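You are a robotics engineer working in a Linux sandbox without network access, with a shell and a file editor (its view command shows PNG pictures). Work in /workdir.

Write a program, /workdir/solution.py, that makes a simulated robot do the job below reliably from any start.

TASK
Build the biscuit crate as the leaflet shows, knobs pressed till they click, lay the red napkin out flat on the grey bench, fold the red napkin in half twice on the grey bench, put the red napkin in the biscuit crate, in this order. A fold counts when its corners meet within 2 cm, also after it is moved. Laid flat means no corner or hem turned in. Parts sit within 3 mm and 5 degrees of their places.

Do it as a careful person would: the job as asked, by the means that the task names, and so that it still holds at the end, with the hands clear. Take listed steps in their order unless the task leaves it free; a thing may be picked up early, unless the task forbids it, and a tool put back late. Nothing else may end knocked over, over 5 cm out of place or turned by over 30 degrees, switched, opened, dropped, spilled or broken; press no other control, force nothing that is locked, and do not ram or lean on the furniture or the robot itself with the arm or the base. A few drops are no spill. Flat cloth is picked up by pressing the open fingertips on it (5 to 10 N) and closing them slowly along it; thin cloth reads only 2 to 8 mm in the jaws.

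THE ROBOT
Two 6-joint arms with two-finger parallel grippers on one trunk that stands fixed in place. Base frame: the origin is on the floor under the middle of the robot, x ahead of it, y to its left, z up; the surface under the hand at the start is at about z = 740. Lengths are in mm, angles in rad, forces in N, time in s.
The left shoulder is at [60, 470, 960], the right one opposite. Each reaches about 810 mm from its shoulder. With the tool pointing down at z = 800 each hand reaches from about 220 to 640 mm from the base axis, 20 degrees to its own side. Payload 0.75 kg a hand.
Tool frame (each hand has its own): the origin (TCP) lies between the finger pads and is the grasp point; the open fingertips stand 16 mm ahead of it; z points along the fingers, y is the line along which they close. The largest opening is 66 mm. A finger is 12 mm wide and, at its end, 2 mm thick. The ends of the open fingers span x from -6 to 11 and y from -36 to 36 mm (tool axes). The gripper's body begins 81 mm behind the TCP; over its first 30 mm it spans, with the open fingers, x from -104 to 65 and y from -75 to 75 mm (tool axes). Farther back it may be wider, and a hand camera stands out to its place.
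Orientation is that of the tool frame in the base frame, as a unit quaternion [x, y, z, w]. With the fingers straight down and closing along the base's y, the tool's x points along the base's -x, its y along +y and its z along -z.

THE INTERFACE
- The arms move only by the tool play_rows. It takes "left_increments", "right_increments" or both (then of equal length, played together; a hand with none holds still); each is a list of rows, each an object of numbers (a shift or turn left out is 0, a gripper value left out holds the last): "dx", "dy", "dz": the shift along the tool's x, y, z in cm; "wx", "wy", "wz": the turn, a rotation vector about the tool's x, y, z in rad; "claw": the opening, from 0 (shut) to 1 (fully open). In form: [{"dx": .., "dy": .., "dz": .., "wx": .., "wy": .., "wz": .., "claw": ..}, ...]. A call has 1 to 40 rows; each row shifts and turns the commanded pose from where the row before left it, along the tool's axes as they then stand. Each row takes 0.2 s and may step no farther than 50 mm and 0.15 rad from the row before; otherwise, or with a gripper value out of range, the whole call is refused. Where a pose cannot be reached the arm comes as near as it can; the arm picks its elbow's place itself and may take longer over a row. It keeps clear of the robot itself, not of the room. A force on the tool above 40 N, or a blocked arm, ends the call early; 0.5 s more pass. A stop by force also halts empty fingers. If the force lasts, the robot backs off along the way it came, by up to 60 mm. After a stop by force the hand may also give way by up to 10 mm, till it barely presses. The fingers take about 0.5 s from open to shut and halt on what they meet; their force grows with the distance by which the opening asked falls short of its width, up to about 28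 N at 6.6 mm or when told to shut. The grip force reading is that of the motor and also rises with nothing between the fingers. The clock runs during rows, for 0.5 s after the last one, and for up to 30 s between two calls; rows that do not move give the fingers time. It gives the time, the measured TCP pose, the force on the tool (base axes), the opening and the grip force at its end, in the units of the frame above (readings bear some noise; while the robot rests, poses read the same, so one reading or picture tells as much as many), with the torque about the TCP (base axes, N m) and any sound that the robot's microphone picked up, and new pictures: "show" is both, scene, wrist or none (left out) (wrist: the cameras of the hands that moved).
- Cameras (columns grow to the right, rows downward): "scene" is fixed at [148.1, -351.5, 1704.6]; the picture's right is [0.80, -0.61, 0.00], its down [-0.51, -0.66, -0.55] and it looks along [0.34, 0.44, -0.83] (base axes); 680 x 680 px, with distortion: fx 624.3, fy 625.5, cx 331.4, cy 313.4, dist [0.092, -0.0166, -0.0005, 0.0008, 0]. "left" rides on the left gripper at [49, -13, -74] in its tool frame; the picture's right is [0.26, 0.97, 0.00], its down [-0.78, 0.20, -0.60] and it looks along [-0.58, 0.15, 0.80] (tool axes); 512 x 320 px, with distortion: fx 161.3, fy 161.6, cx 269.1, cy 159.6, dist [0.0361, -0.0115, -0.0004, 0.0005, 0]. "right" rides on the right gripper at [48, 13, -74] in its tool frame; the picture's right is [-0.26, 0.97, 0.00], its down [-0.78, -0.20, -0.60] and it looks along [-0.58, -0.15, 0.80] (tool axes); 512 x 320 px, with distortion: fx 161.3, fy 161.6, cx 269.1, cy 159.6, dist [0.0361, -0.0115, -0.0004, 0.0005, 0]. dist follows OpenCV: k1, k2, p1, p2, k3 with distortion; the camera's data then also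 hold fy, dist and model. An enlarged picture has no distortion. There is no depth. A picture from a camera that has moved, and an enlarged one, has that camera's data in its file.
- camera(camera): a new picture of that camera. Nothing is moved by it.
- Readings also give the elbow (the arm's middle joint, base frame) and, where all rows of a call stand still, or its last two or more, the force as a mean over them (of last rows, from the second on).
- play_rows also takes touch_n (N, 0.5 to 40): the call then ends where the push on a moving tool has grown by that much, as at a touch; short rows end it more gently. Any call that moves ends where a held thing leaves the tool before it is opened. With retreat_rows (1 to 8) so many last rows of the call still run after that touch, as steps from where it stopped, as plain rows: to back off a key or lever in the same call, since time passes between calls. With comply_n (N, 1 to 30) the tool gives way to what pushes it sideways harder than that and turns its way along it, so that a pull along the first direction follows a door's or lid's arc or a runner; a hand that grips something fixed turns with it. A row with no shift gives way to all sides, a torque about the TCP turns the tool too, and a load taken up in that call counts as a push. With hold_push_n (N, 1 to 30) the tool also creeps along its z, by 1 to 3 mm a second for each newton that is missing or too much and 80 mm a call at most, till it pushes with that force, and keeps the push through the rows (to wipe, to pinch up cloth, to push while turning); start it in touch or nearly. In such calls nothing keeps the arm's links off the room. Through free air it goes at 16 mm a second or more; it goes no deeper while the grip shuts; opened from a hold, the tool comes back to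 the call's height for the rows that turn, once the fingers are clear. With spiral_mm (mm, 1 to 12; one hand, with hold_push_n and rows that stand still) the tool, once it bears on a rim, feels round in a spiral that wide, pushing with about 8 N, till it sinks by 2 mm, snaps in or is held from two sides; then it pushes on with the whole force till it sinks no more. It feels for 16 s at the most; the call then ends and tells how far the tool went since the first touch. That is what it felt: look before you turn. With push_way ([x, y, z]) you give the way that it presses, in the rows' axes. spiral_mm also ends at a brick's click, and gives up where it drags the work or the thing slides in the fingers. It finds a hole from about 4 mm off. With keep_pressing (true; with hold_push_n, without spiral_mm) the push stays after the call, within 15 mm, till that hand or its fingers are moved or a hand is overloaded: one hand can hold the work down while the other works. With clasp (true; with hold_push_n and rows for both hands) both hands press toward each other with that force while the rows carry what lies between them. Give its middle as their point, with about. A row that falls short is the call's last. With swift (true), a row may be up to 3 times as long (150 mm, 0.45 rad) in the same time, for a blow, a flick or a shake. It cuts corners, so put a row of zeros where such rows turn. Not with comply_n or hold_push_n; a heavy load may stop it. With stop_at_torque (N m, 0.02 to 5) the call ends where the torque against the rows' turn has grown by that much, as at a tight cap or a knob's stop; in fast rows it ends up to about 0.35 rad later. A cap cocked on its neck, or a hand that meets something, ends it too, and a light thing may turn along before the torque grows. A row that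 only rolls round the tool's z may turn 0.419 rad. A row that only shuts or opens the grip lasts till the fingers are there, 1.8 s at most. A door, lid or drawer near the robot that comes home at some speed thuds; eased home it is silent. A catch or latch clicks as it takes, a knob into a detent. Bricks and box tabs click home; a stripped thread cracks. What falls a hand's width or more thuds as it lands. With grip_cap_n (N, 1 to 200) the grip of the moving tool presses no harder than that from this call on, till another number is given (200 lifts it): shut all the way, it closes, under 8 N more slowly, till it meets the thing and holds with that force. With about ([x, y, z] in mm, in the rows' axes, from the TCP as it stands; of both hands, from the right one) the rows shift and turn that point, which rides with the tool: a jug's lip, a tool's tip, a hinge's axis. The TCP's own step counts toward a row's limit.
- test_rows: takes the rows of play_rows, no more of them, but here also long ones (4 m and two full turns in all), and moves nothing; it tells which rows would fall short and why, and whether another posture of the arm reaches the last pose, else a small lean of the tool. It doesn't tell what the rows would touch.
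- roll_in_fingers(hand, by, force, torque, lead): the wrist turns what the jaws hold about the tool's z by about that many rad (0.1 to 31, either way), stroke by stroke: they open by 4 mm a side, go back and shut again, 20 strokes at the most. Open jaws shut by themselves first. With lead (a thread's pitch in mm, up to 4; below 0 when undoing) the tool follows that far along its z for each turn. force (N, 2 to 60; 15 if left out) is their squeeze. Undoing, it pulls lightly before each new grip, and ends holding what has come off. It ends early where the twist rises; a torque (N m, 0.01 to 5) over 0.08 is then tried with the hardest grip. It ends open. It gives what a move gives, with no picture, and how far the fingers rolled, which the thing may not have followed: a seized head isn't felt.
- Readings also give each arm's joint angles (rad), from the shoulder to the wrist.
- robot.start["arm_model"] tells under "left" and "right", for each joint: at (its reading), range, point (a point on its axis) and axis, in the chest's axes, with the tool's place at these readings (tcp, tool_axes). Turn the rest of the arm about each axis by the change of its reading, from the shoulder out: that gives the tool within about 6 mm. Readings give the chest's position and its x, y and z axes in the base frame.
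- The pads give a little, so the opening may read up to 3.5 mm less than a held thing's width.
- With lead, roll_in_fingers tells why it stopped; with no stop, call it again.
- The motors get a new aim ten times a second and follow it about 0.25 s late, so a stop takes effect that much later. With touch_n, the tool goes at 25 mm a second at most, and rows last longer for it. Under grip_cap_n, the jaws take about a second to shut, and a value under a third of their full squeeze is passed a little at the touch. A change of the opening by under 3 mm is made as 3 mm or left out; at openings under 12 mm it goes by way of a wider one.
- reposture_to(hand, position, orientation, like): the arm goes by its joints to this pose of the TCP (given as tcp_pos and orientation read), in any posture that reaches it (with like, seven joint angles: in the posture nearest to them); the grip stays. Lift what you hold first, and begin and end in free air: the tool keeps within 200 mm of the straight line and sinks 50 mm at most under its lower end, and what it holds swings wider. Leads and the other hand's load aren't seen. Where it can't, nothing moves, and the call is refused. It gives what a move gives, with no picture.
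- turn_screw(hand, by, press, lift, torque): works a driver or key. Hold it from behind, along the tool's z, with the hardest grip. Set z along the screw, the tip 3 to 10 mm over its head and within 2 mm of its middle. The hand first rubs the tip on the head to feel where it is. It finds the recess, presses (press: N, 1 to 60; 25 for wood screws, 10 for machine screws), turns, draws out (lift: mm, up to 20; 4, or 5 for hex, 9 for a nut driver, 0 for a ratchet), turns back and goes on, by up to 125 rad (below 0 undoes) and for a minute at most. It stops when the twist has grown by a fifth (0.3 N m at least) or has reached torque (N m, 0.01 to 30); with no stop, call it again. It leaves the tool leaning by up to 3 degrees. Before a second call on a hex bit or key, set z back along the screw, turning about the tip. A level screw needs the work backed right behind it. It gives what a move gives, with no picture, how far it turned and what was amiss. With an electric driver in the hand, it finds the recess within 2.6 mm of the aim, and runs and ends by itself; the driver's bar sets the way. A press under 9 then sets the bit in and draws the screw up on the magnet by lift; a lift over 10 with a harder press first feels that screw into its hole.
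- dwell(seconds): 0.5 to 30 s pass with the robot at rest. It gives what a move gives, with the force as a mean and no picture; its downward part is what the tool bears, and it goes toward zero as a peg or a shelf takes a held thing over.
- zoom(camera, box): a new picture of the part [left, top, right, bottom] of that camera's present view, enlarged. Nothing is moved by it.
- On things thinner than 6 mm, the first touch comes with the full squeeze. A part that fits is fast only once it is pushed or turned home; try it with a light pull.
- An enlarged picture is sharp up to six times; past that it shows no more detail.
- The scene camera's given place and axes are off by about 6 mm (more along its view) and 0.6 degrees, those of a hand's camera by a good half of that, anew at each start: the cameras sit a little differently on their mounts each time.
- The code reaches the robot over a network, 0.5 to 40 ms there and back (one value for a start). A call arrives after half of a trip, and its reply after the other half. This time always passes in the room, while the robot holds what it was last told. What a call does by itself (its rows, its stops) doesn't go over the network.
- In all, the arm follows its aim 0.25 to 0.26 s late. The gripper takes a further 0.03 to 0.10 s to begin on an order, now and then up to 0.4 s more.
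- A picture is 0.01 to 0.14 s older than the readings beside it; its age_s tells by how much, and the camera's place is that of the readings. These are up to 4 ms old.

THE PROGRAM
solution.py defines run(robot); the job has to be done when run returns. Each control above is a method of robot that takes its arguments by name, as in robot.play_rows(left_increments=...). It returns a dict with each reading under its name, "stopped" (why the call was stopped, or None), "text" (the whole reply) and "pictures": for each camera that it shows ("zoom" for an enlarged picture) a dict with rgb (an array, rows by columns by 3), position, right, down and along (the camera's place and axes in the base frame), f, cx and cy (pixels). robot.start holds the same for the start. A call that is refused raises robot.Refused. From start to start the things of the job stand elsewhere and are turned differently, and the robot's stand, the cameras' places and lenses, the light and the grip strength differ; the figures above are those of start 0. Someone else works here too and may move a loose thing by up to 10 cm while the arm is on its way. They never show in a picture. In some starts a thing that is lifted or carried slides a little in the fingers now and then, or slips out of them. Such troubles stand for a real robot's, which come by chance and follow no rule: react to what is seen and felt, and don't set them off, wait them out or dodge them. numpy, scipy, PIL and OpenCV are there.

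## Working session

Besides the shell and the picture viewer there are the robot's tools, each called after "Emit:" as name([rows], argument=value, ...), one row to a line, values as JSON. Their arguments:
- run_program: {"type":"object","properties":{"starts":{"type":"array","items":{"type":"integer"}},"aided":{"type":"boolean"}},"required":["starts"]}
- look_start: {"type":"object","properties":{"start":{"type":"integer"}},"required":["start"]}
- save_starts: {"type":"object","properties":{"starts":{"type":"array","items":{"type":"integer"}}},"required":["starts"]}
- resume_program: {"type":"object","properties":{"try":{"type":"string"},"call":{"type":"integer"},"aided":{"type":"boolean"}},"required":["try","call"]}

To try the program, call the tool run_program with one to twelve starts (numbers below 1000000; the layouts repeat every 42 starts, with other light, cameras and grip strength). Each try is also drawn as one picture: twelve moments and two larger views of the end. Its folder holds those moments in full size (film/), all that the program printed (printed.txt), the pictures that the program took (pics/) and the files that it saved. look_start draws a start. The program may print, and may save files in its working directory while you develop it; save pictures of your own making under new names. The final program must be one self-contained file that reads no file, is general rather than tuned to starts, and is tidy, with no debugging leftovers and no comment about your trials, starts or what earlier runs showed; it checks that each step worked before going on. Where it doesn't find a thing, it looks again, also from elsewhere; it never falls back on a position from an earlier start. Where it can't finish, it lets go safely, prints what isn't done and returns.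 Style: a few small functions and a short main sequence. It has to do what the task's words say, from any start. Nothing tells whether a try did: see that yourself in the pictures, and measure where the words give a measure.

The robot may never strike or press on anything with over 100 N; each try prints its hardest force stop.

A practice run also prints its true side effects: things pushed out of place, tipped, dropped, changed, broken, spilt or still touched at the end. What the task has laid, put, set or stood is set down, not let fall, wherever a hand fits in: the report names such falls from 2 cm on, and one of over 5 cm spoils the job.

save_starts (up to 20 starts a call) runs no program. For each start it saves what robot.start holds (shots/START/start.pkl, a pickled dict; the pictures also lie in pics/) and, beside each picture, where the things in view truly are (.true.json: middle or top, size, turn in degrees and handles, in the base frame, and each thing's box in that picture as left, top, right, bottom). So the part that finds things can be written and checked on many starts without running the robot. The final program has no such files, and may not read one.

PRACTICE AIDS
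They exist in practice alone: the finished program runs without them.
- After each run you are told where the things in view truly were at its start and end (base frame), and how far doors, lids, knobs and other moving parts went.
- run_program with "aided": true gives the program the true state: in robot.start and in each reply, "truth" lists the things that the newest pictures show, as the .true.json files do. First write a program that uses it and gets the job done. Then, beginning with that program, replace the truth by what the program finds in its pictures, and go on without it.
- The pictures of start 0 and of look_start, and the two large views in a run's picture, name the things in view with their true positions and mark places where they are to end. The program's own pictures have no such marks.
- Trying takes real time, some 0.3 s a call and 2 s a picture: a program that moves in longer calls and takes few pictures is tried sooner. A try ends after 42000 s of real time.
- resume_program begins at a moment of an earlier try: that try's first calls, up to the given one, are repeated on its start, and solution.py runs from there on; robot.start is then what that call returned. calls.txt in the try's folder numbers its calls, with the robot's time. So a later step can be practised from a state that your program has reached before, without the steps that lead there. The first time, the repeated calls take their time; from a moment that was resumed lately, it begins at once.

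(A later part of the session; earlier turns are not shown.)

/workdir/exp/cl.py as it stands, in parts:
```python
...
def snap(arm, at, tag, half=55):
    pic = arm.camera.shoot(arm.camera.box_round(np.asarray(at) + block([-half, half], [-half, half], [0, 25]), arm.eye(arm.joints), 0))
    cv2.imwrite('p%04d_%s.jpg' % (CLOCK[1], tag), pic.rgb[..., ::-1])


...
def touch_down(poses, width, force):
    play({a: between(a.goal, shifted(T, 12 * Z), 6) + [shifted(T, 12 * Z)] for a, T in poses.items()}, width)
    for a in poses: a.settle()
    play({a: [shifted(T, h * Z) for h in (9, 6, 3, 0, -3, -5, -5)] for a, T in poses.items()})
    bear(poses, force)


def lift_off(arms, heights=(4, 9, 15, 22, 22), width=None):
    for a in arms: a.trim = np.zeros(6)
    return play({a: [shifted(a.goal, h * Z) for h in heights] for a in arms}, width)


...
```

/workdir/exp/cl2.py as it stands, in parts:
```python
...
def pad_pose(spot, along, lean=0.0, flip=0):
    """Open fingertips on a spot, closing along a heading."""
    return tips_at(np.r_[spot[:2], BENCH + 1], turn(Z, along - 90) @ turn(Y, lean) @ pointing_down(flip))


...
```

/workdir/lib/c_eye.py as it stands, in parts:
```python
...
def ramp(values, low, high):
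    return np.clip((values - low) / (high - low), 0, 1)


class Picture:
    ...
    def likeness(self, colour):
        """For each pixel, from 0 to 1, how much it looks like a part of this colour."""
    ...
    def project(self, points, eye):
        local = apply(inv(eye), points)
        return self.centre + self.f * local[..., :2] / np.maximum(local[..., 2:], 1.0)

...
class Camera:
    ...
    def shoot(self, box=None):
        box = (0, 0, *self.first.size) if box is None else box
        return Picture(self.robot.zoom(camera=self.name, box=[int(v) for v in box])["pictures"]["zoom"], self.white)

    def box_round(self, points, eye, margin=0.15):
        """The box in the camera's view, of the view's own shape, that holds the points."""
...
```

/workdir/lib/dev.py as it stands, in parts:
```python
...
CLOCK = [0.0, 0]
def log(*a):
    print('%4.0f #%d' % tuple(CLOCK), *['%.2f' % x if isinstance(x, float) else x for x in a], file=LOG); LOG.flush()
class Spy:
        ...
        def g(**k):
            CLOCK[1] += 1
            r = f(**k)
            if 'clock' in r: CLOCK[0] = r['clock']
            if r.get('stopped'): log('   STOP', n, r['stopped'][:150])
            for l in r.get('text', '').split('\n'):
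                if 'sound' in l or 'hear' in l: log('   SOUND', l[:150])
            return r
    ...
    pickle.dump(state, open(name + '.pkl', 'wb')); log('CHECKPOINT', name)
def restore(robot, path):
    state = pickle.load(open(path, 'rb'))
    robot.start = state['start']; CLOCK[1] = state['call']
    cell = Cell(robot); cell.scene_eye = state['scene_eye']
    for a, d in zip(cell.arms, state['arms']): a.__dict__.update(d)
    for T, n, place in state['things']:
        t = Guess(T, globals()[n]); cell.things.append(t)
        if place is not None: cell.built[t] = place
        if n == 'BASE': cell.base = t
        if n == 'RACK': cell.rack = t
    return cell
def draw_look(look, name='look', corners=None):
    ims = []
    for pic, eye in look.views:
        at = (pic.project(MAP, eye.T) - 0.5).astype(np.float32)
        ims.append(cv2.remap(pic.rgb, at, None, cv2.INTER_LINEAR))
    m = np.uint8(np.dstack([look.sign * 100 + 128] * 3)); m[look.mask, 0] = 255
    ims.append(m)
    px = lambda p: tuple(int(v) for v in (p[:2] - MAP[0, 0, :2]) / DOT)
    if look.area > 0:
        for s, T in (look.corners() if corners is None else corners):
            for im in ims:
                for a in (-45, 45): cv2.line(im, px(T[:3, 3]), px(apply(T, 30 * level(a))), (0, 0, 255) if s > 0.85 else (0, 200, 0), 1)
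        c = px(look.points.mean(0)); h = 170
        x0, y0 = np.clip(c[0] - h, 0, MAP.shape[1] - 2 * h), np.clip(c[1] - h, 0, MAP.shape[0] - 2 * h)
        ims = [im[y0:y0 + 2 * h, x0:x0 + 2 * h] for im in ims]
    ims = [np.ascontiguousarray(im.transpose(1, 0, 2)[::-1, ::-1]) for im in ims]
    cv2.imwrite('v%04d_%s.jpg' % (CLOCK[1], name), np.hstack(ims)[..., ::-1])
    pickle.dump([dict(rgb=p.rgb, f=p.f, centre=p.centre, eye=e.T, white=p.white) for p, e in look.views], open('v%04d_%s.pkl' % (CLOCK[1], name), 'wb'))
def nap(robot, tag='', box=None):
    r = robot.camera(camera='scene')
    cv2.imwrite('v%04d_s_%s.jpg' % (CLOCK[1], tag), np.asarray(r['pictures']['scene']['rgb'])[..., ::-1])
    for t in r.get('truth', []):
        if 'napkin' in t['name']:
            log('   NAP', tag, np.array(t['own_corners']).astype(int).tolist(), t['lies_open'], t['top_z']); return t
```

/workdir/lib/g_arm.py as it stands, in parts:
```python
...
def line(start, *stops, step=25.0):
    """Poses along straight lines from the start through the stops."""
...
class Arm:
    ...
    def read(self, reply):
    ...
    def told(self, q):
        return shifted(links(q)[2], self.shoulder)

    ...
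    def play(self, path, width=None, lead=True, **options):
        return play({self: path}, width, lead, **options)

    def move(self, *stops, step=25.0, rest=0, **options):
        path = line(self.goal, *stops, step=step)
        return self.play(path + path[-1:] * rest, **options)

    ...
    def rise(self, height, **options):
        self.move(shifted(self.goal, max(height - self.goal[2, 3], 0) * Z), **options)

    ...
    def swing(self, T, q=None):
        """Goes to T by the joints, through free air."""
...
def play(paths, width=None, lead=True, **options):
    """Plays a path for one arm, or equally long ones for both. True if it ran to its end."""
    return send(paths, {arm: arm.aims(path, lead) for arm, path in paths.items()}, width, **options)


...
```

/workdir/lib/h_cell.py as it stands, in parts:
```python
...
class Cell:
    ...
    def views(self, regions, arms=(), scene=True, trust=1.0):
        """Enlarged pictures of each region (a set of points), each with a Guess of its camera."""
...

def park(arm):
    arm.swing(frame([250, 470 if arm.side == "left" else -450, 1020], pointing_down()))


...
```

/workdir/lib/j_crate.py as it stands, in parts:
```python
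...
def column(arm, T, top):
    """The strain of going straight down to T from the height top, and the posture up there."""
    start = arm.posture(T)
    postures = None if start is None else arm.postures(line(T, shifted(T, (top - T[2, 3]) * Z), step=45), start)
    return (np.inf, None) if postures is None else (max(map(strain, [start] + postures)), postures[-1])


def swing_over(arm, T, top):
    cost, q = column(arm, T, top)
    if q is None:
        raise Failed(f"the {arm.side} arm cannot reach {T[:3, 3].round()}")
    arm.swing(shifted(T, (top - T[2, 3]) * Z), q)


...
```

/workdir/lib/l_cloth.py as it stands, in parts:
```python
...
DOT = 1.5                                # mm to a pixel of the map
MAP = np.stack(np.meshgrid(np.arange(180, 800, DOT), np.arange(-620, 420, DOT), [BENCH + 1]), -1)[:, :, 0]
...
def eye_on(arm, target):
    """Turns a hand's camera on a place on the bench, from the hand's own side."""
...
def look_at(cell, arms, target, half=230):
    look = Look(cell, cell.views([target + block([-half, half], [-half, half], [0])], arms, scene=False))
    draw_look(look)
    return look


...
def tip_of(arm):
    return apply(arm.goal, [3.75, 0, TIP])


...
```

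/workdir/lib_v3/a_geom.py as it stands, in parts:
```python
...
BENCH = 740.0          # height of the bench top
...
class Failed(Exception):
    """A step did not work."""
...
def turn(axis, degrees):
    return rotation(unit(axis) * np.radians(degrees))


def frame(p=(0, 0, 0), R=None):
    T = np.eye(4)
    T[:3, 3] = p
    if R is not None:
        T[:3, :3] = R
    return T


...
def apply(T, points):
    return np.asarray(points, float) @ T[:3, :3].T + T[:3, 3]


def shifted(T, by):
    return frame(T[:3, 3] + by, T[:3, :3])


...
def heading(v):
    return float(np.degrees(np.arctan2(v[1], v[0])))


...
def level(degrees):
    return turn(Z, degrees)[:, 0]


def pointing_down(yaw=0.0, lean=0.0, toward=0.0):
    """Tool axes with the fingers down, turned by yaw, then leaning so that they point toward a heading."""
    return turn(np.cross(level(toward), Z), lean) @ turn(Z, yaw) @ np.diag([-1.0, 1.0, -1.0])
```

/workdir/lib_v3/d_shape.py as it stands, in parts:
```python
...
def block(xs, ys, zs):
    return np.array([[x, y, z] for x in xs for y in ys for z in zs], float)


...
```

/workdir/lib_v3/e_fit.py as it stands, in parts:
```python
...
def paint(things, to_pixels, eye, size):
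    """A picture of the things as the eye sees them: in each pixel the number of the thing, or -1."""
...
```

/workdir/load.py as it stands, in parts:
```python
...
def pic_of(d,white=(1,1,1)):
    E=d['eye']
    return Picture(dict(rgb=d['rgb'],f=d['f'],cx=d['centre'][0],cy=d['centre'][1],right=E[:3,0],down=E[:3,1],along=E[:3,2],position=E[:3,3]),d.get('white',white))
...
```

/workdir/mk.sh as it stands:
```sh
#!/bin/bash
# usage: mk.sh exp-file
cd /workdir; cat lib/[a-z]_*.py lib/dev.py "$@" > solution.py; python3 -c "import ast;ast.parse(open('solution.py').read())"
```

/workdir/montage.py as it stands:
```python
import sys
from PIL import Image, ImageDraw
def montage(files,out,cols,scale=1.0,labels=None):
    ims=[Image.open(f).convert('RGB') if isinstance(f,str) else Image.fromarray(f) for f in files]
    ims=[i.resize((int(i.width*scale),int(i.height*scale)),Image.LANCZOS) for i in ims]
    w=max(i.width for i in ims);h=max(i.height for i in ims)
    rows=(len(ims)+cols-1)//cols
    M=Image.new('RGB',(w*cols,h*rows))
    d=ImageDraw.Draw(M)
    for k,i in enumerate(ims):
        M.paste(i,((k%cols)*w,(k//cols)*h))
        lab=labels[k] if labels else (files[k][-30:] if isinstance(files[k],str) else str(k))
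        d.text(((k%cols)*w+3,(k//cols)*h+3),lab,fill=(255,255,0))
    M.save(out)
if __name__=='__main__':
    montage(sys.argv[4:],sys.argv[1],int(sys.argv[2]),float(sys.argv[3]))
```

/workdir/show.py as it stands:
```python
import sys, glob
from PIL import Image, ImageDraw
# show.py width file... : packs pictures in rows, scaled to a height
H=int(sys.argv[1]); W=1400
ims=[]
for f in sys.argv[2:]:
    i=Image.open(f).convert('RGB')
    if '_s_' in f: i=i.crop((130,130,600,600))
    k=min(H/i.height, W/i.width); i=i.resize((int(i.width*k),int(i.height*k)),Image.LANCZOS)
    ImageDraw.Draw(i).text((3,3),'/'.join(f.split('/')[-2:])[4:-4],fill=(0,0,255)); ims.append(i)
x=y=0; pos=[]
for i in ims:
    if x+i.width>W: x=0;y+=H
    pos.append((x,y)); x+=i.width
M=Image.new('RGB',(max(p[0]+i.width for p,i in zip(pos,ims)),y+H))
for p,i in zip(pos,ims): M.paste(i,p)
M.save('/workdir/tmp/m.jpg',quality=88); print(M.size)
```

View /workdir/tmp/m.jpg

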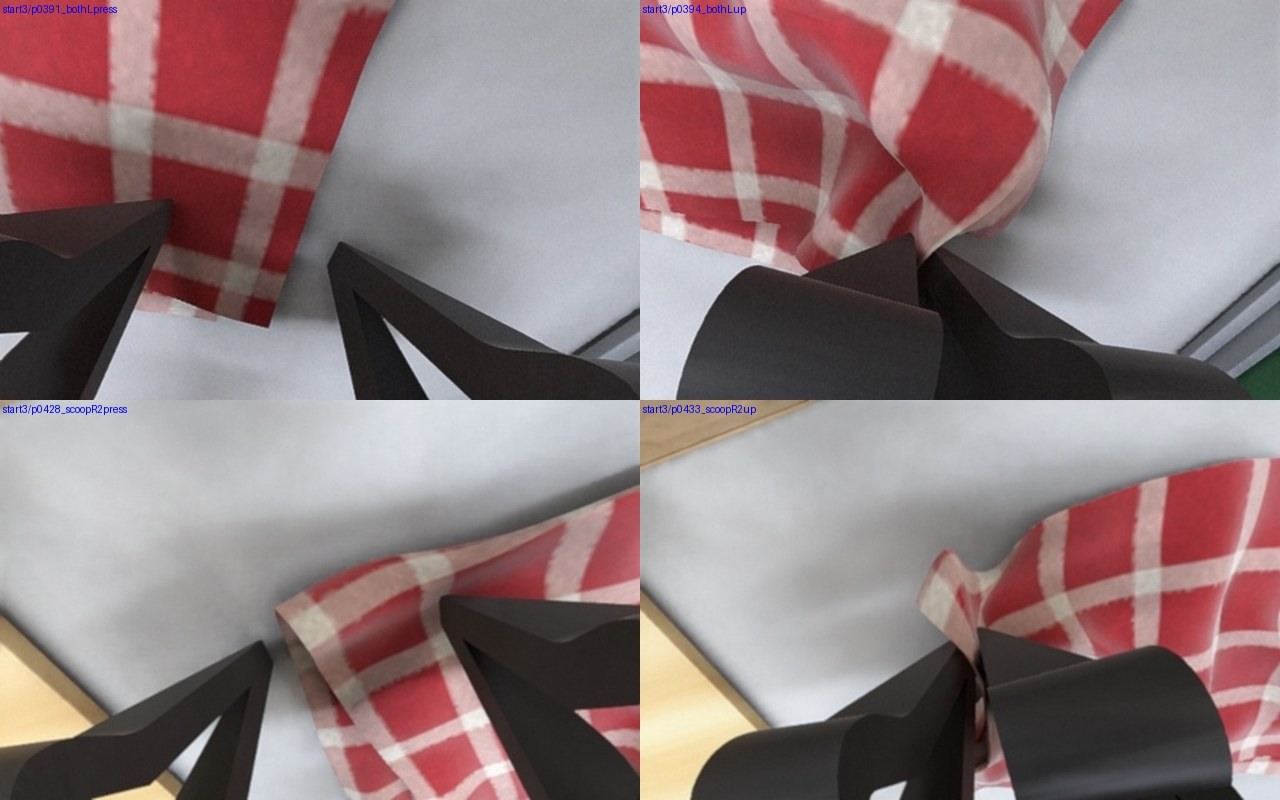

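```bash
cd /workdir; cat >> exp/cl2.py <<'E'


def scoop_pose(hem, inward, depth, opening, lean=0, flip=0):
    return pad_pose(np.array(hem, float) + (depth - opening / 2 - 1) * level(inward), inward, lean, flip)


def scoop(poses, inwards, opening, force=3, rows=4, tag='', eye=True, lift=30, **options):
    touch_down(poses, opening, force)
    ks = np.r_[np.linspace(1 / rows, 1, rows)]
    starts = {a: a.goal for a in poses}
    ws = np.where(opening * (1 - ks) < 14, 0, opening * (1 - ks))
    if not play({a: [shifted(starts[a], k * opening / 2 * level(inwards[a])) for k in np.r_[ks, 1, 1]] for a in poses}, np.r_[ws, 0, 0], lead=False, **options):
        play({a: [a.goal] * 2 for a in poses}, 0, lead=False)
    w = [a.width for a in poses]
    lift_off(poses, [h for h in (4, 9, 15, 22, 30, 40) if h <= lift] + [lift], width=0)
    log('SCOOP', tag, opening, force, w, [a.width for a in poses], [tip_of(a).round() for a in poses])
    if eye: [snap(a, tip_of(a) - 15 * Z, tag + a.side[0], 38) for a in poses]


def put_back(inwards, opening=30):
    play({a: [shifted(a.goal, k * ((BENCH + 5 - tip_of(a)[2]) * Z)) for k in (0.25, 0.5, 0.75, 1, 1)] for a in inwards})
    play({a: [shifted(a.goal, -k * opening / 2 * level(i)) for k in (0.5, 1, 1)] for a, i in inwards.items()}, [opening / 2, opening, opening])
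    play({a: [shifted(a.goal, -k * 25 * level(i)) for k in (0.25, 0.5, 0.75, 1)] for a, i in inwards.items()})
    lift_off(inwards, (10, 25, 45))
E
cat > exp/n14.py <<'E'


def run(robot):
    robot = Spy(robot)
    cell = restore(robot, '/workdir/runs/026_start3/flat.pkl'); L, R = cell.arms
    A = np.array
    C = A(nap(robot, 'flat')['own_corners'], float); C[2] = [292, -158, 741]; C[1] = [603, -136, 741]
    ins = {L: -86, R: 94}
    for n, (k, d, rows) in enumerate(((0.8, 16, 4), (0.55, 22, 4), (0.3, 28, 4), (0.05, 22, 4))):
        hems = {L: C[3] + k * (C[0] - C[3]), R: C[2] + k * (C[1] - C[2])}
        poses = {a: min((scoop_pose(hems[a], ins[a], d, d + 14, lean, f) for f in (0, 180) for lean in range(-30, 31, 5)), key=lambda T: column(a, T, 830)[0] + 10 * (1 + T[2, 2]) + (T[0, 0] < 0) * 0.5) for a in (L, R)}
        for a in (L, R):
            if n == 0: swing_over(a, poses[a], BENCH + 80)
            else: a.move(shifted(poses[a], 50 * Z))
        scoop(poses, ins, d + 14, 3, rows, 'd%d_%d' % (d, n), grip_cap_n=40)
        nap(robot, 'up')
        put_back(ins)
    for a in (L, R): a.rise(850); eye_on(a, A([430, 0, BENCH]))
    look_at(cell, [L, R], A([430, 0, BENCH]))
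E
./mk.sh exp/cl.py exp/cl2.py exp/n14.py
```

```text
(no output)
```

Emit:
resume_program(try="026_start3", call=341, aided=true)

```text
start 3: the program ran to its end; ended at 598 s after 73 calls; force stops 0; side effects: none; picture: runs/034_start3/film.png
truly, at the start (base frame, mm): crate base middle [493.0, 64.0, 779.0], turned -78.0 degrees; green fir side middle [475.0, 405.0, 773.0], turned 0.0 degrees; red star side middle [475.0, 370.0, 773.0], turned 0.0 degrees; cream arched side middle [475.0, 335.0, 784.0], turned 0.0 degrees; green fir side middle [475.0, 300.0, 773.0], turned 0.0 degrees; handle rail middle [475.0, 486.0, 781.0], turned 0.0 degrees; handle rail middle [475.0, 443.0, 781.0], turned 0.0 degrees; red corner knob middle [303.0, 489.0, 759.0], turned -78.0 degrees; red corner knob middle [277.0, 421.0, 752.0], turned 149.0 degrees; red corner knob middle [320.0, 347.0, 759.0], turned -102.0 degrees; red corner knob middle [268.0, 248.0, 750.0], turned -119.0 degrees; red napkin middle [428.0, -245.0, 756.0], its own corners [[388.0, -284.0, 741.0], [329.0, -239.0, 754.0], [415.0, -145.0, 741.0], [532.0, -329.0, 741.0]], 35% lying open; grey bench top [645.0, 30.0, 740.0], turned 90.0 degrees; biscuit crate top [493.0, 64.0, 749.0], turned -78.0 degrees; crate parts board middle [450.0, 390.0, 750.0], turned -90.0 degrees
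truly, at the end (base frame, mm): crate base middle [366.0, -367.0, 779.0], turned -87.0 degrees; green fir side middle [475.0, 405.0, 773.0], turned 0.0 degrees; red star side middle [475.0, 370.0, 773.0], turned 0.0 degrees; cream arched side middle [475.0, 335.0, 784.0], turned 0.0 degrees; green fir side middle [475.0, 300.0, 773.0], turned 0.0 degrees; handle rail middle [475.0, 486.0, 781.0], turned 0.0 degrees; handle rail middle [475.0, 443.0, 781.0], turned 0.0 degrees; red corner knob middle [303.0, 489.0, 759.0], turned -78.0 degrees; red corner knob middle [277.0, 421.0, 752.0], turned 149.0 degrees; red napkin middle [435.0, 28.0, 741.0], its own corners [[591.0, 199.0, 742.0], [593.0, -128.0, 751.0], [283.0, -135.0, 741.0], [267.0, 185.0, 741.0]], 95% lying open; grey bench top [645.0, 30.0, 740.0], turned 90.0 degrees
```

```bash
cd /workdir; d=$(ls -d runs/*|tail -1); cat $d/log.txt; python3 show.py 215 $d/p0*.jpg $d/v*look.jpg
```

```text
   0 #342    NAP flat [[588, 191, 742], [595, -132, 753], [304, -156, 741], [267, 156, 741]] 0.95 756.00
 528 #351 SCOOP d16_0 30 3 [6.8, 1.8] [1.3, 1.8] [array([527., 169., 770.]), array([ 545., -125.,  772.])]
 528 #354    NAP up [[574, 189, 741], [578, -138, 754], [307, -160, 741], [275, 162, 741]] 0.88 782.00
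 547 #367 SCOOP d22_1 36 3 [2.5, 7.6] [1.6, 1.6] [array([445., 154., 770.]), array([ 462., -125.,  769.])]
 547 #370    NAP up [[587, 192, 742], [592, -136, 751], [308, -162, 749], [278, 164, 741]] 0.90 785.00
 566 #383 SCOOP d28_2 42 3 [2.2, 1.9] [2.2, 1.9] [array([365., 140., 771.]), array([ 383., -124.,  770.])]
 566 #386    NAP up [[594, 192, 742], [595, -136, 751], [313, -148, 768], [304, 157, 741]] 0.87 787.00
 585 #399 SCOOP d22_3 36 3 [2.1, 0.0] [2.1, 0.0] [array([285., 137., 772.]), array([ 306., -136.,  769.])]
 585 #402    NAP up [[595, 196, 742], [593, -129, 751], [283, -135, 741], [281, 153, 762]] 0.93 787.00
(1376, 645)
```

View /workdir/tmp/m.jpg

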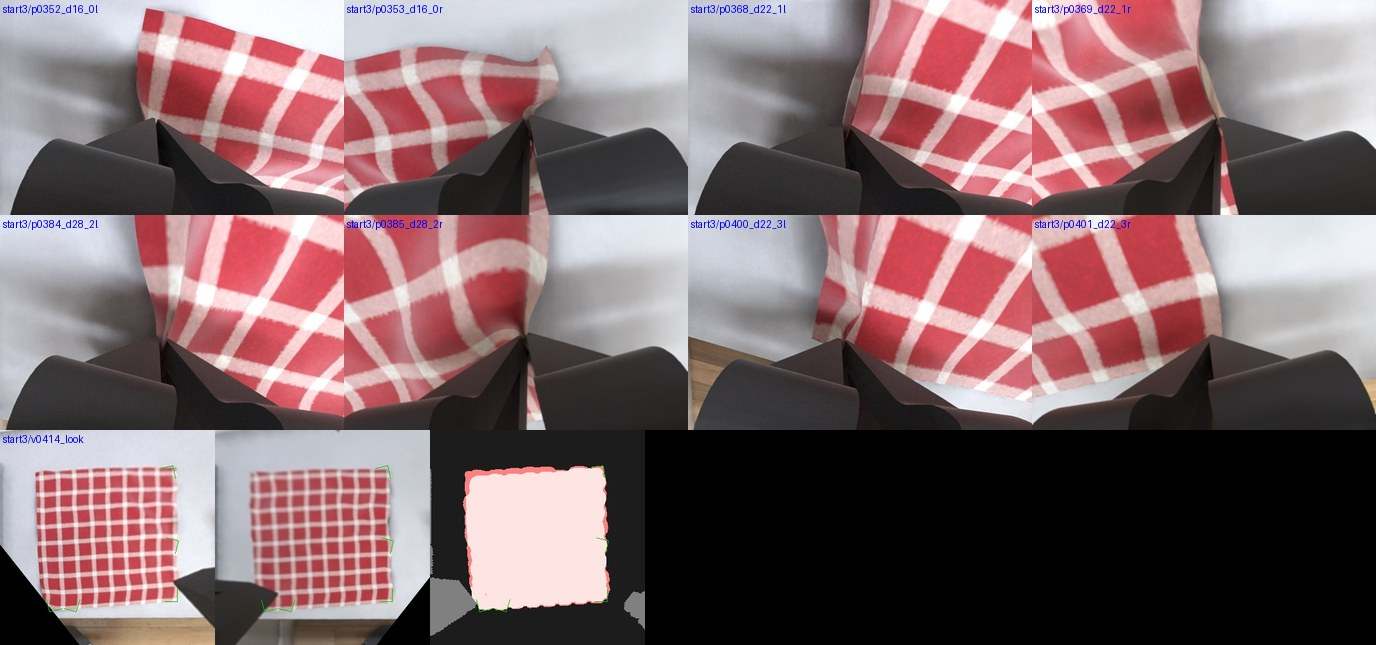

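```bash
cd /workdir; cat > t18.py <<'E'
exec(open('load.py').read())
import sys
vs=pickle.load(open('runs/034_start3/v0414_look.pkl','rb'))
for d in vs:
    p=pic_of(d)
    at=(p.project(MAP,d['eye'])-0.5).astype(np.float32)
    red=cv2.remap(p.redness,at,None,cv2.INTER_LINEAR)
    rgb=cv2.remap(p.smooth,at,None,cv2.INTER_LINEAR)
    n,lab,st,c=cv2.connectedComponentsWithStats(np.uint8(red>0.5),connectivity=4)
    A=st[1:,4]*DOT**2; C=MAP[0,0,:2]+c[1:]*DOT
    ok=(A>450)&(A<1100)&(abs(C[:,1])<230)&(abs(C[:,0]-430)<200)
    print(ok.sum(),np.percentile(A[ok],[0,10,50,90,100]), np.sort(A[(A<=450)&(A>30)]).astype(int))
    C=C[ok]; o=C.mean(0); R=turn(Z,2)[:2,:2]
    ij=np.round((C-o)@R/39.3+3.5)
    M=np.linalg.lstsq(np.c_[ij,np.ones(len(ij))],C,rcond=None)[0]
    print(M, np.linalg.norm(M[:2],axis=1), np.abs(np.c_[ij,np.ones(len(ij))]@M-C).max(0))
    for axis in (0,1):
        ts=np.arange(-1.4,8.4,0.025)
        prof=[]
        for k in range(1,7):
            q=np.c_[ts,np.full_like(ts,k)][:,::1 if axis==0 else -1]
            near=ij[:,1-axis]==k
            m=np.polyfit(ij[near,axis],C[near],1)
            P=np.c_[ts[:,None]*m[0]+m[1],np.full_like(ts,741)]
            px=(p.project(P,d['eye'])-0.5).astype(np.float32)[None]
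            prof.append(cv2.remap(p.redness,px,None,cv2.INTER_LINEAR)[0])
        pr=np.median(prof,0)
        print(axis,'crossings',np.round(ts[1:][np.diff(pr>0.55)],2), 'edge',ts[pr>0.09][[0,-1]], 'levels',np.percentile(pr,[3,25,80]))
E
python3 t18.py
```

```text
64 [481.5  629.77 748.12 813.83 843.75] [ 33  38  45  51  69  72 101 128 132 139 166 202 204 218 231 231 238]
[[  38.73    1.41]
 [  -2.23   38.97]
 [ 305.79 -119.05]] [38.76 39.03] [5.85 2.91]
0 crossings [-0.33  0.35  0.65  1.35  1.65  2.37  2.65  3.37  3.67  4.37  4.67  5.37  5.7   6.35  6.65  7.32] edge [-1.4  7.9] levels [-0.01  0.27  1.01]
1 crossings [-0.33  0.35  0.67  1.32  1.65  2.35  2.67  3.37  3.67  4.37  4.65  5.37  5.65  6.37  6.65  7.35  7.62  7.85] edge [-0.63  7.87] levels [-0.01  0.26  1.01]
62 [562.5  618.75 678.38 746.33 792.  ] [ 40  45  47  72 168 180 355 418]
[[  38.65    1.27]
 [  -2.02   38.57]
 [ 302.61 -116.99]] [38.67 38.62] [5.74 3.17]
0 crossings [-0.3   0.35  0.65  1.32  1.65  2.35  2.67  3.37  3.7   4.35  4.7   5.37  5.72  6.32  6.67  7.32] edge [-1.4   7.92] levels [-0.01  0.28  0.96]
1 crossings [-0.33  0.37  0.67  1.35  1.67  2.35  2.65  3.32  3.65  4.35  4.67  5.32  5.7   6.32  6.7   7.35] edge [-0.6   8.02] levels [-0.01  0.29  0.97]
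```

```bash
cd /workdir; cp -r lib lib_v4; cp exp/cl.py exp/cl2.py lib_v4/; rm lib/l_cloth.py; cat > lib/l_napkin.py <<'E'


# ---------------------------------------------------------------- seeing the napkin

SIDE, CHECK, STRIPE = 327.0, 38.5, 12.0  # the napkin's side, and the pitch and width of its pale stripes
DOT = 1.5                                # mm to a pixel of the map
MAP = np.stack(np.meshgrid(np.arange(150, 820, DOT), np.arange(-700, 420, DOT), [BENCH + 1]), -1)[:, :, 0]


def weave(u, v):
    """The dye at a point, measured from the napkin's white corner: 0 is white or off the napkin, 1 is red."""
    inside = (np.minimum(u, v) > 0) & (np.maximum(u, v) < SIDE)
    return np.float32(inside * (0.5 * (u % CHECK > STRIPE) + 0.5 * (v % CHECK > STRIPE)))


def disc(radius):
    return cv2.getStructuringElement(cv2.MORPH_ELLIPSE, (2 * int(radius / DOT) + 1,) * 2)


def sample(chart, points):
    """The values of a map at a sheet of points."""
    return cv2.remap(np.float32(chart), np.float32((points[..., :2] - MAP[0, 0, :2]) / DOT), None, cv2.INTER_LINEAR)


def patch(T, half):
    """A square sheet of points round the origin of T, one for each pixel."""
    span = np.arange(-int(half / DOT), int(half / DOT) + 1) * DOT
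    return apply(T, np.stack(np.meshgrid(span, span, [0]), -1)[:, :, 0])


def unlike(dye, free, pattern, weights):
    """For each place of a pattern on a map, how much they differ where the view is free, and how much of the view is free."""
    over = lambda chart, kernel: cv2.filter2D(np.float32(chart), -1, np.float32(kernel), borderType=cv2.BORDER_CONSTANT)
    seen = np.maximum(over(free, weights), 1e-3)
    squares = over(free * dye ** 2, weights) - 2 * over(free * dye, weights * pattern) + over(free, weights * pattern ** 2)
    return np.sqrt(np.maximum(squares, 0) / seen), seen / weights.sum()


class Look:
    """The bench as it would look from straight above: its dye, where the view is free, and where the napkin is."""

    def __init__(self, cell, picture, eye):
        at = np.float32(picture.project(MAP, eye) - 0.5)
        flat = lambda image: cv2.remap(np.float32(image), at, None, cv2.INTER_LINEAR)
        hidden = (paint(cell.things, lambda p: picture.project(p, eye), eye, tuple(picture.size)) >= 0) | (picture.likeness("robot") > 0.5)
        self.free = flat(~ndimage.binary_dilation(ndimage.binary_opening(hidden, iterations=2), iterations=3)) > 0.99
        self.dye = flat(picture.likeness("pink") + picture.likeness("red")) * self.free / 2
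        cloth = (self.dye > 0.25) & (cv2.dilate(np.uint8(self.dye > 0.75), disc(14)) > 0)
        labels = ndimage.label(cv2.morphologyEx(np.uint8(cloth), cv2.MORPH_CLOSE, disc(9)))[0]
        self.mask = ndimage.binary_fill_holes(labels == 1 + np.argmax(np.bincount(labels.ravel(), minlength=2)[1:]))
        self.points = MAP[self.mask]
        self.area = len(self.points) * DOT ** 2
        self.picture, self.eye = picture, eye

    def outline(self):
        pixels = max(cv2.findContours(np.uint8(self.mask), cv2.RETR_EXTERNAL, cv2.CHAIN_APPROX_NONE)[0], key=len)[:, 0]
        return ndimage.gaussian_filter1d(MAP[pixels[:, 1], pixels[:, 0]], 2, axis=0, mode="wrap")

    def corners(self):
        """The napkin's own corners that lie open on the bench, the clearest first: how unlike the pattern each is,
        its pose (x and y along its hems), and its number in the round of four."""
        window = ndimage.find_objects(cv2.dilate(np.uint8(self.mask), disc(45)))[0]
        trials = []
        for number, angle in itertools.product(range(4), range(0, 360, 4)):
            local = patch(frame(R=turn(Z, -angle)), 58)
            depth = local[..., :2].min(-1)
            weights = (depth > -13) * ramp(np.linalg.norm(local, axis=-1), 58, 30)
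            uv = (local - [SIDE / 2, SIDE / 2, 0]) @ turn(Z, 90 * number).T + SIDE / 2
            pattern = cv2.GaussianBlur(weave(uv[..., 0], uv[..., 1]), (0, 0), 1.2)
            differs, seen = unlike(self.dye[window], self.free[window], pattern, weights)
            trials.append(np.where(seen > 0.85, differs, 1))
        least, which = np.min(trials, axis=0), np.argmin(trials, axis=0)
        best = (least < 0.26) & (least == ndimage.minimum_filter(least, int(60 / DOT)))
        found = [(float(d), frame(p, turn(Z, 4 * (k % 90))), k // 90) for d, p, k in zip(least[best], MAP[window][best], which[best])]
        return sorted(found, key=lambda corner: corner[0])

    def squares(self):
        """The middles of the whole red squares."""
        _, _, stats, middles = cv2.connectedComponentsWithStats(np.uint8(self.mask & (self.dye > 0.75)), connectivity=4)
        share = stats[:, 4] * (DOT / (CHECK - STRIPE)) ** 2
        return MAP[0, 0, :2] + DOT * middles[(share > 0.55) & (share < 1.45)]

    def shift_from(self, earlier, point, free=True):
        """How far what an earlier look showed round a point lies from there in this one; None if it is not near."""
        round_it = frame(point)
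        pattern, weights = (sample(chart, patch(round_it, 54)) for chart in (earlier.dye, earlier.free))
        dye, free = (sample(chart, patch(round_it, 54 + 18)) for chart in (self.dye, self.free & free))
        differs, seen = (chart[36:-36, 36:-36] for chart in unlike(dye, free, pattern, weights * disc(54)))
        differs = cv2.resize(np.where(seen > 0.25, differs, 1), None, fx=3, fy=3, interpolation=cv2.INTER_CUBIC)
        least, _, at, _ = cv2.minMaxLoc(differs)
        log('   shift', least, (np.array(at) - 37) * DOT / 3, 'seen', float(seen[12, 12]))
        return np.r_[(np.array(at) - 37) * DOT / 3, 0] if least < 0.24 else None


class Sheet:
    """The grid of red squares on the napkin's top layer. at() gives the place of a point that is measured in checks,
    from the square nearest the robot on the right: the first number runs ahead, the second to the left."""

    def __init__(self, look):
        places = look.squares()
        steps = (places[:, None] - places).reshape(-1, 2) @ [1, 1j]
        steps = steps[np.abs(np.abs(steps) - CHECK) < 5]
        if len(steps) < 20:
            raise Failed("the napkin does not lie open")
        self.angle = np.degrees(np.angle((steps ** 4).sum())) / 4
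        checks = places @ turn(Z, self.angle)[:2, :2] / CHECK
        numbers = np.round(checks - np.angle(np.exp(2j * np.pi * checks).sum(0)) / (2 * np.pi))
        self.places, self.numbers = places, numbers - numbers.min(0)
        self.ripple = np.abs(checks - numbers - np.median(checks - numbers, axis=0)).max() * CHECK

    def at(self, points):
        """Each point goes with the squares near it."""
        points, axes = np.asarray(points, float), CHECK * turn(Z, self.angle)[:2, :2].T
        weights = np.exp(-np.linalg.norm(points[..., None, :] - self.numbers, axis=-1) * 2.5)
        places = points @ axes + weights @ (self.places - self.numbers @ axes) / weights.sum(-1, keepdims=True)
        return np.concatenate([places, np.full_like(places[..., :1], BENCH + 1)], -1)


def flat_corners(look):
    """The napkin's corners if it lies flat, else None: near right, far right, far left, near left."""
    if len(look.squares()) != 64:
        log('   squares', len(look.squares()))
        return None
    sheet, first = Sheet(look), (CHECK + STRIPE) / 2
    uv = np.stack(np.meshgrid(*[np.arange(-9, SIDE + 9, DOT)] * 2, indexing="ij"), -1)
    pattern = cv2.GaussianBlur(weave(uv[..., 0], uv[..., 1]), (0, 0), 1.2)

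    def misfit(flips):
        points = sheet.at(np.where(flips, 7 - (uv - first) / CHECK, (uv - first) / CHECK))
        return ndimage.uniform_filter(np.abs(sample(look.dye, points) - pattern), int(27 / DOT)), points
    differs, points = min(map(misfit, itertools.product((0, 1), repeat=2)), key=lambda pair: pair[0].mean())
    log('   flat: ripple', float(sheet.ripple), 'differs', float(differs.mean()), float(differs.max()), 'at', points.reshape(-1, 3)[differs.argmax()])
    if sheet.ripple > 9 or differs.max() > 0.27:
        return None
    corners = points[[6, 6, -6, -6], [6, -6, 6, -6]]
    return corners[[np.argmax(corners @ level(sheet.angle + a)) for a in (-135, -45, 45, 135)]]


def park(*arms):
    for arm in arms:
        arm.swing(frame([250, 470 if arm.side == "left" else -450, 1020], pointing_down()))


def look_with(cell, arm, middle, half):
    """A look at a square of the bench with a hand's camera, or with the scene camera."""
    picture, eye = cell.views([np.r_[middle[:2], BENCH] + block([-half, half], [-half, half], [0])], [arm] if arm else [], not arm)[0]
    look = Look(cell, picture, eye.T)
    draw_look(look, middle, half)
    return look
E
python3 - <<'E'
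s=open('lib/h_cell.py').read()
old='''def park(arm):
    arm.swing(frame([250, 470 if arm.side == "left" else -450, 1020], pointing_down()))
'''
new='''def park(*arms):
    for arm in arms:
        arm.swing(frame([250, 470 if arm.side == "left" else -450, 1020], pointing_down()))
'''
open('lib/h_cell.py','w').write(s.replace(old,new))
s=open('lib/l_napkin.py').read()
open('lib/l_napkin.py','w').write(s.replace(new+"\n\n",""))
s=open('lib/dev.py').read()
a=s.index('def draw_look'); b=s.index('def nap(')
s=s[:a]+'''def draw_look(look, middle, half, name='look', marks=()):
    h = half * 1.15; n = 330 if half > 120 else 200
    xs = middle[0] + np.linspace(h, -h, n); ys = middle[1] + np.linspace(h, -h, n)
    P = np.stack(np.broadcast_arrays(xs[:, None], ys[None, :], 741.), -1)
    im = cv2.remap(look.picture.rgb, (look.picture.project(P, look.eye) - 0.5).astype(np.float32), None, cv2.INTER_LINEAR)
    px = lambda p: (int((middle[1] + h - p[1]) * (n - 1) / (2 * h)), int((middle[0] + h - p[0]) * (n - 1) / (2 * h)))
    for T in marks:
        if np.ndim(T) == 1: cv2.circle(im, px(T), 3, (0, 0, 255), 1)
        else:
            for d in (X, Y): cv2.line(im, px(T[:3, 3]), px(apply(T, 30 * d)), (0, 0, 255), 1)
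    cv2.imwrite('v%04d_%s.jpg' % (CLOCK[1], name), im[..., ::-1])
    p = look.picture
    if not marks: pickle.dump(dict(rgb=p.rgb, f=p.f, centre=p.centre, eye=look.eye, white=p.white, middle=middle, half=half), open('v%04d_%s.pkl' % (CLOCK[1], name), 'wb'))
def snap(arm, at, tag, half=55):
    pic = arm.camera.shoot(arm.camera.box_round(np.asarray(at) + block([-half, half], [-half, half], [0, 25]), arm.eye(arm.joints), 0))
    cv2.imwrite('p%04d_%s.jpg' % (CLOCK[1], tag), pic.rgb[..., ::-1])
def gaps(robot, tag):
    t = nap(robot, tag)
    if t:
        C = np.array(t['own_corners'])
        log('      gaps', [round(float(np.linalg.norm(C[i] - C[j]))) for i, j in ((0, 1), (0, 2), (0, 3), (1, 2), (1, 3), (2, 3))])
'''+s[b:]
s=s.replace("def restore(robot, path):\n    state = pickle.load(open(path, 'rb'))\n    robot.start = state['start']; CLOCK[1] = state['call']","def restore(robot, path, call=None):\n    state = pickle.load(open(path, 'rb')); now = robot.start\n    robot.start = state['start']; CLOCK[1] = call or state['call']")
s=s.replace("    for T, n, place in state['things']:","    if call:\n        now = robot.dwell(seconds=0.5)\n        for a in cell.arms:\n            a.read(now); a.goal, a.q, a.aim, a.at, a.trim = a.pose, a.joints, a.told(a.joints), a.joints, np.zeros(6)\n    for T, n, place in state['things']:")
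open('lib/dev.py','w').write(s)
E
cat >> load.py <<'E'
def log(*a): print(*['%.2f' % x if isinstance(x, float) else x for x in a])
class NoCell: things=[]
def look_of(d): return Look(NoCell, pic_of(d), d['eye'])
E
cat > t19.py <<'E'
exec(open('load.py').read())
for f in ['034_start3/v0414_look','031_start3/v0347_look','032_start3/v0413_look']+[g[5:-4] for g in sorted(glob.glob('runs/02[0-3]*/v*look.pkl'))][:14]:
    vs=pickle.load(open('runs/%s.pkl'%f,'rb'))
    for d in vs:
        l=look_of(d); t=time.time()
        print(f, round(l.area), [(round(s,2),T[:2,3].round().tolist(),round(heading(T[:,0])),int(k)) for s,T,k in l.corners()], round(time.time()-t,1))
        if len(l.squares())>55: print(flat_corners(l))
E
python3 t19.py; grep NAP runs/02[0-3]*/log.txt | head -30
```

```text
034_start3/v0414_look 107392 [(0.11, [282.0, -140.0], -4, 0), (0.12, [603.0, -138.0], 88, 1), (0.13, [594.0, 198.0], -176, 2), (0.26, [258.0, 35.0], 112, 0)] 5.6
   flat: ripple 6.12 differs 0.07 0.28 at [404.59 197.83 741.  ]
None
034_start3/v0414_look 102069 [(0.09, [280.0, -140.0], 0, 0), (0.11, [602.0, -134.0], 92, 1), (0.18, [594.0, 197.0], 180, 2), (0.22, [260.0, 148.0], -84, 3)] 5.6
   squares 63
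None
031_start3/v0347_look 104607 [(0.12, [591.0, 191.0], -176, 2), (0.13, [262.0, 152.0], -80, 3), (0.13, [606.0, -144.0], 92, 1), (0.19, [345.0, -164.0], 12, 3), (0.26, [258.0, 34.0], 108, 0)] 5.7
   squares 62
None
031_start3/v0347_look 100505 [(0.11, [602.0, -140.0], 92, 1), (0.16, [262.0, 152.0], -80, 0), (0.18, [588.0, 190.0], -176, 2), (0.18, [279.0, -160.0], 0, 0), (0.26, [435.0, 200.0], -128, 0)] 5.1
   flat: ripple 6.57 differs 0.08 0.33 at [437.9  184.08 741.  ]
None
032_start3/v0413_look 56956 [(0.13, [465.0, -156.0], 92, 1), (0.13, [291.0, -164.0], 4, 0), (0.15, [453.0, 186.0], -176, 2), (0.17, [284.0, 173.0], -84, 3)] 3.7
032_start3/v0413_look 54718 [(0.14, [285.0, -156.0], 0, 0), (0.16, [462.0, -148.0], 96, 1), (0.16, [282.0, 174.0], -80, 3), (0.17, [452.0, 190.0], -176, 2)] 3.7
020_start0/v0086_look 29635 [(0.11, [567.0, -314.0], 76, 3), (0.13, [468.0, -118.0], -112, 0), (0.22, [550.0, -139.0], 176, 0), (0.22, [616.0, -210.0], 160, 0), (0.23, [362.0, -280.0], -40, 3), (0.23, [408.0, -175.0], -116, 1)] 3.3
020_start0/v0185_look 34702 [(0.21, [670.0, -450.0], 84, 0), (0.23, [560.0, -499.0], 32, 2), (0.23, [682.0, -252.0], 152, 0), (0.24, [702.0, -349.0], 136, 0), (0.25, [538.0, -248.0], -72, 0), (0.26, [650.0, -204.0], -176, 0), (0.26, [630.0, -154.0], -136, 0)] 3.6
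020_start0/v0203_look 8856 [(0.14, [561.0, -230.0], -72, 0), (0.16, [624.0, -176.0], -124, 0), (0.24, [681.0, -304.0], 136, 3)] 2.4
020_start17/v0086_look 34466 [(0.13, [552.0, -300.0], 76, 3), (0.15, [416.0, -76.0], -104, 0), (0.21, [324.0, -247.0], -36, 3), (0.22, [598.0, -181.0], 148, 0)] 3.6
020_start3/v0086_look 37024 [(0.09, [530.0, -330.0], 80, 3), (0.19, [411.0, -100.0], -112, 3), (0.22, [334.0, -337.0], 16, 0), (0.23, [562.0, -164.0], 160, 3), (0.24, [567.0, -196.0], 156, 1), (0.24, [489.0, -100.0], -156, 0), (0.24, [327.0, -244.0], -48, 2)] 3.4
020_start3/v0188_look 33077 [(0.2, [555.0, -486.0], 24, 2), (0.22, [720.0, -442.0], 104, 0), (0.23, [512.0, -360.0], -68, 0), (0.23, [663.0, -199.0], 180, 0), (0.24, [572.0, -235.0], -84, 0), (0.24, [618.0, -186.0], -120, 1), (0.25, [687.0, -274.0], 132, 3), (0.26, [704.0, -361.0], 148, 3)] 3.4
020_start3/v0206_look 48456 [(0.14, [423.0, 116.0], -144, 3), (0.22, [579.0, -259.0], 84, 0), (0.22, [568.0, -92.0], 136, 0), (0.23, [604.0, -196.0], 136, 0), (0.23, [314.0, -14.0], -32, 0), (0.25, [454.0, -214.0], 0, 0)] 4.0
021_start3/v0213_look 44392 [(0.14, [423.0, 116.0], -144, 3), (0.19, [591.0, -184.0], 120, 0), (0.2, [532.0, -235.0], 44, 0), (0.23, [314.0, -13.0], -32, 0), (0.25, [584.0, -115.0], 148, 0)] 4.5
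021_start3/v0213_look 39728 [(0.21, [315.0, 30.0], -68, 0), (0.21, [360.0, 88.0], -88, 0), (0.22, [540.0, -200.0], 72, 0), (0.22, [420.0, 114.0], -140, 0), (0.23, [466.0, -199.0], 20, 0), (0.24, [586.0, -142.0], 120, 0), (0.26, [333.0, -54.0], -44, 0)] 4.5
021_start3/v0237_look 73411 [(0.17, [759.0, 404.0], 168, 0), (0.2, [302.0, -43.0], -8, 1), (0.2, [744.0, 161.0], -24, 0), (0.2, [765.0, 248.0], -76, 0), (0.21, [596.0, 365.0], -88, 0), (0.23, [562.0, 324.0], -92, 0), (0.23, [342.0, 96.0], -80, 0), (0.24, [502.0, 238.0], -112, 3), (0.24, [668.0, 206.0], 124, 1), (0.25, [628.0, 130.0], 108, 0), (0.25, [592.0, 70.0], 96, 0), (0.26, [500.0, -40.0], 72, 0)] 10.6
022_start3/v0239_look 72680 [(0.17, [762.0, 392.0], 152, 0), (0.2, [302.0, -43.0], -8, 1), (0.2, [764.0, 245.0], -72, 0), (0.21, [742.0, 166.0], -32, 0), (0.21, [596.0, 365.0], -88, 0), (0.23, [561.0, 323.0], -92, 0), (0.23, [345.0, 100.0], -88, 0), (0.24, [502.0, 238.0], -112, 3), (0.24, [668.0, 206.0], 124, 1), (0.24, [628.0, 128.0], 108, 0), (0.25, [723.0, 310.0], 144, 0), (0.25, [592.0, 70.0], 96, 0), (0.26, [504.0, -38.0], 80, 0), (0.26, [450.0, 383.0], 48, 0), (0.26, [666.0, 406.0], -124, 3)] 10.5
022_start3/v0242_look 30881 [(0.24, [470.0, 206.0], -128, 0), (0.24, [634.0, 92.0], 72, 0), (0.25, [522.0, -28.0], 92, 2)] 4.3
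023_start3/v0239_look 72601 [(0.17, [762.0, 392.0], 152, 0), (0.2, [302.0, -43.0], -8, 1), (0.2, [764.0, 245.0], -72, 0), (0.21, [742.0, 166.0], -32, 0), (0.21, [596.0, 365.0], -88, 0), (0.23, [562.0, 323.0], -92, 0), (0.23, [345.0, 100.0], -88, 0), (0.24, [502.0, 238.0], -112, 3), (0.24, [668.0, 206.0], 124, 1), (0.24, [628.0, 128.0], 108, 0), (0.25, [730.0, 284.0], 0, 0), (0.25, [592.0, 70.0], 96, 0), (0.26, [450.0, 383.0], 48, 0), (0.26, [504.0, -38.0], 80, 0)] 10.7
023_start3/v0266_look 66323 [(0.07, [315.0, 46.0], -60, 0), (0.15, [666.0, 167.0], 132, 0), (0.19, [616.0, 16.0], 136, 0), (0.2, [488.0, -196.0], 40, 1), (0.21, [525.0, 158.0], -144, 0), (0.24, [614.0, -32.0], 152, 0), (0.25, [609.0, -138.0], 112, 0)] 5.3
023_start3/v0304_look 98723 [(0.14, [608.0, 184.0], -176, 2), (0.2, [297.0, -163.0], 0, 0), (0.2, [626.0, -100.0], 124, 0), (0.21, [578.0, -158.0], 80, 1)] 5.3
   squares 56
None
023_start3/v0304_look 95980 [(0.15, [276.0, 148.0], -80, 0), (0.17, [606.0, 184.0], -176, 2), (0.22, [554.0, -164.0], 60, 0), (0.25, [622.0, -92.0], 120, 0)] 4.9
   squares 59
None
runs/020_start0/log.txt:  45 #87    NAP start [[441, -255, 740], [388, -229, 757], [434, -199, 771], [572, -304, 741]] 0.25 796.00
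runs/020_start0/log.txt: 101 #109    NAP aside [[613, -360, 741], [550, -402, 741], [698, -364, 741], [630, -222, 776]] 0.30 805.00
runs/020_start0/log.txt: 108 #113    NAP aside [[613, -360, 741], [550, -402, 741], [698, -364, 741], [639, -174, 774]] 0.30 805.00
runs/020_start0/log.txt: 212 #186    NAP swapped [[613, -360, 741], [550, -402, 741], [698, -364, 741], [639, -174, 774]] 0.30 805.00
runs/020_start0/log.txt: 239 #198    NAP hang [[615, -361, 741], [550, -402, 741], [703, -359, 741], [644, -176, 772]] 0.30 803.00
runs/020_start0/log.txt: 245 #200    NAP kite [[615, -361, 741], [550, -402, 741], [703, -359, 741], [644, -176, 772]] 0.30 803.00
runs/020_start0/log.txt: 248 #204    NAP kite [[615, -361, 741], [550, -402, 741], [703, -359, 741], [644, -176, 772]] 0.30 803.00
runs/020_start17/log.txt:  47 #87    NAP start [[388, -244, 741], [343, -169, 750], [408, -83, 741], [542, -309, 741]] 0.35 796.00
runs/020_start17/log.txt:  75 #98    NAP aside [[472, -318, 741], [387, -149, 741], [623, -345, 741], [649, -427, 741]] 0.42 798.00
runs/020_start17/log.txt:  81 #102    NAP aside [[472, -318, 741], [387, -149, 741], [623, -345, 741], [649, -427, 741]] 0.42 798.00
runs/020_start3/log.txt:  45 #87    NAP start [[388, -284, 741], [329, -239, 754], [415, -145, 741], [532, -329, 741]] 0.35 805.00
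runs/020_start3/log.txt:  97 #109    NAP aside [[635, -396, 741], [526, -438, 743], [667, -437, 741], [644, -231, 786]] 0.28 801.00
runs/020_start3/log.txt: 104 #113    NAP aside [[635, -396, 741], [527, -439, 743], [667, -437, 741], [640, -166, 766]] 0.29 801.00
runs/020_start3/log.txt: 197 #189    NAP swapped [[635, -396, 741], [527, -439, 743], [667, -437, 741], [640, -166, 766]] 0.29 801.00
runs/020_start3/log.txt: 224 #201    NAP hang [[374, 128, 1036], [363, 99, 1038], [342, 207, 869], [397, 200, 858]] 0.13 1182.00
runs/020_start3/log.txt: 230 #203    NAP kite [[496, -168, 741], [448, -139, 740], [382, 77, 742], [426, 115, 741]] 0.35 812.00
runs/020_start3/log.txt: 232 #207    NAP kite [[496, -169, 741], [447, -139, 740], [383, 77, 743], [426, 115, 741]] 0.35 812.00
runs/021_start3/log.txt: 239 #214    NAP kite [[498, -170, 741], [447, -139, 740], [383, 77, 743], [426, 115, 741]] 0.36 782.00
runs/021_start3/log.txt: 261 #228    NAP hang [[394, 45, 953], [331, 31, 819], [420, 92, 915], [408, 63, 1174]] 0.14 1215.00
runs/021_start3/log.txt: 265 #232    NAP hang2 [[335, -155, 956], [281, -191, 820], [355, -90, 913], [347, -123, 1167]] 0.14 1211.00
runs/021_start3/log.txt: 274 #234    NAP kite [[449, 56, 764], [304, -41, 750], [457, 71, 741], [565, 213, 843]] 0.38 874.00
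runs/021_start3/log.txt: 276 #238    NAP kite [[450, 57, 764], [305, -40, 750], [456, 71, 741], [566, 213, 843]] 0.38 874.00
runs/023_start3/log.txt: 306 #257    NAP tri_hang [[280, -50, 823], [297, -190, 948], [218, 17, 774], [285, 148, 997]] 0.26 1029.00
runs/023_start3/log.txt: 313 #261    NAP tri [[409, -31, 741], [507, -167, 740], [318, 45, 741], [573, 144, 757]] 0.52 791.00
runs/023_start3/log.txt: 319 #267    NAP tri [[409, -30, 741], [502, -162, 740], [319, 46, 741], [574, 143, 757]] 0.54 792.00
runs/023_start3/log.txt: 352 #283    NAP sq_hang [[606, 163, 795], [649, -112, 759], [620, -120, 1018], [617, 111, 1023]] 0.18 1057.00
runs/023_start3/log.txt: 359 #287    NAP sq [[605, 184, 744], [569, -112, 740], [309, -128, 752], [308, 120, 745]] 0.85 778.00
runs/023_start3/log.txt: 380 #305    NAP flat [[604, 184, 745], [569, -112, 740], [312, -152, 741], [279, 150, 741]] 0.90 762.00
```

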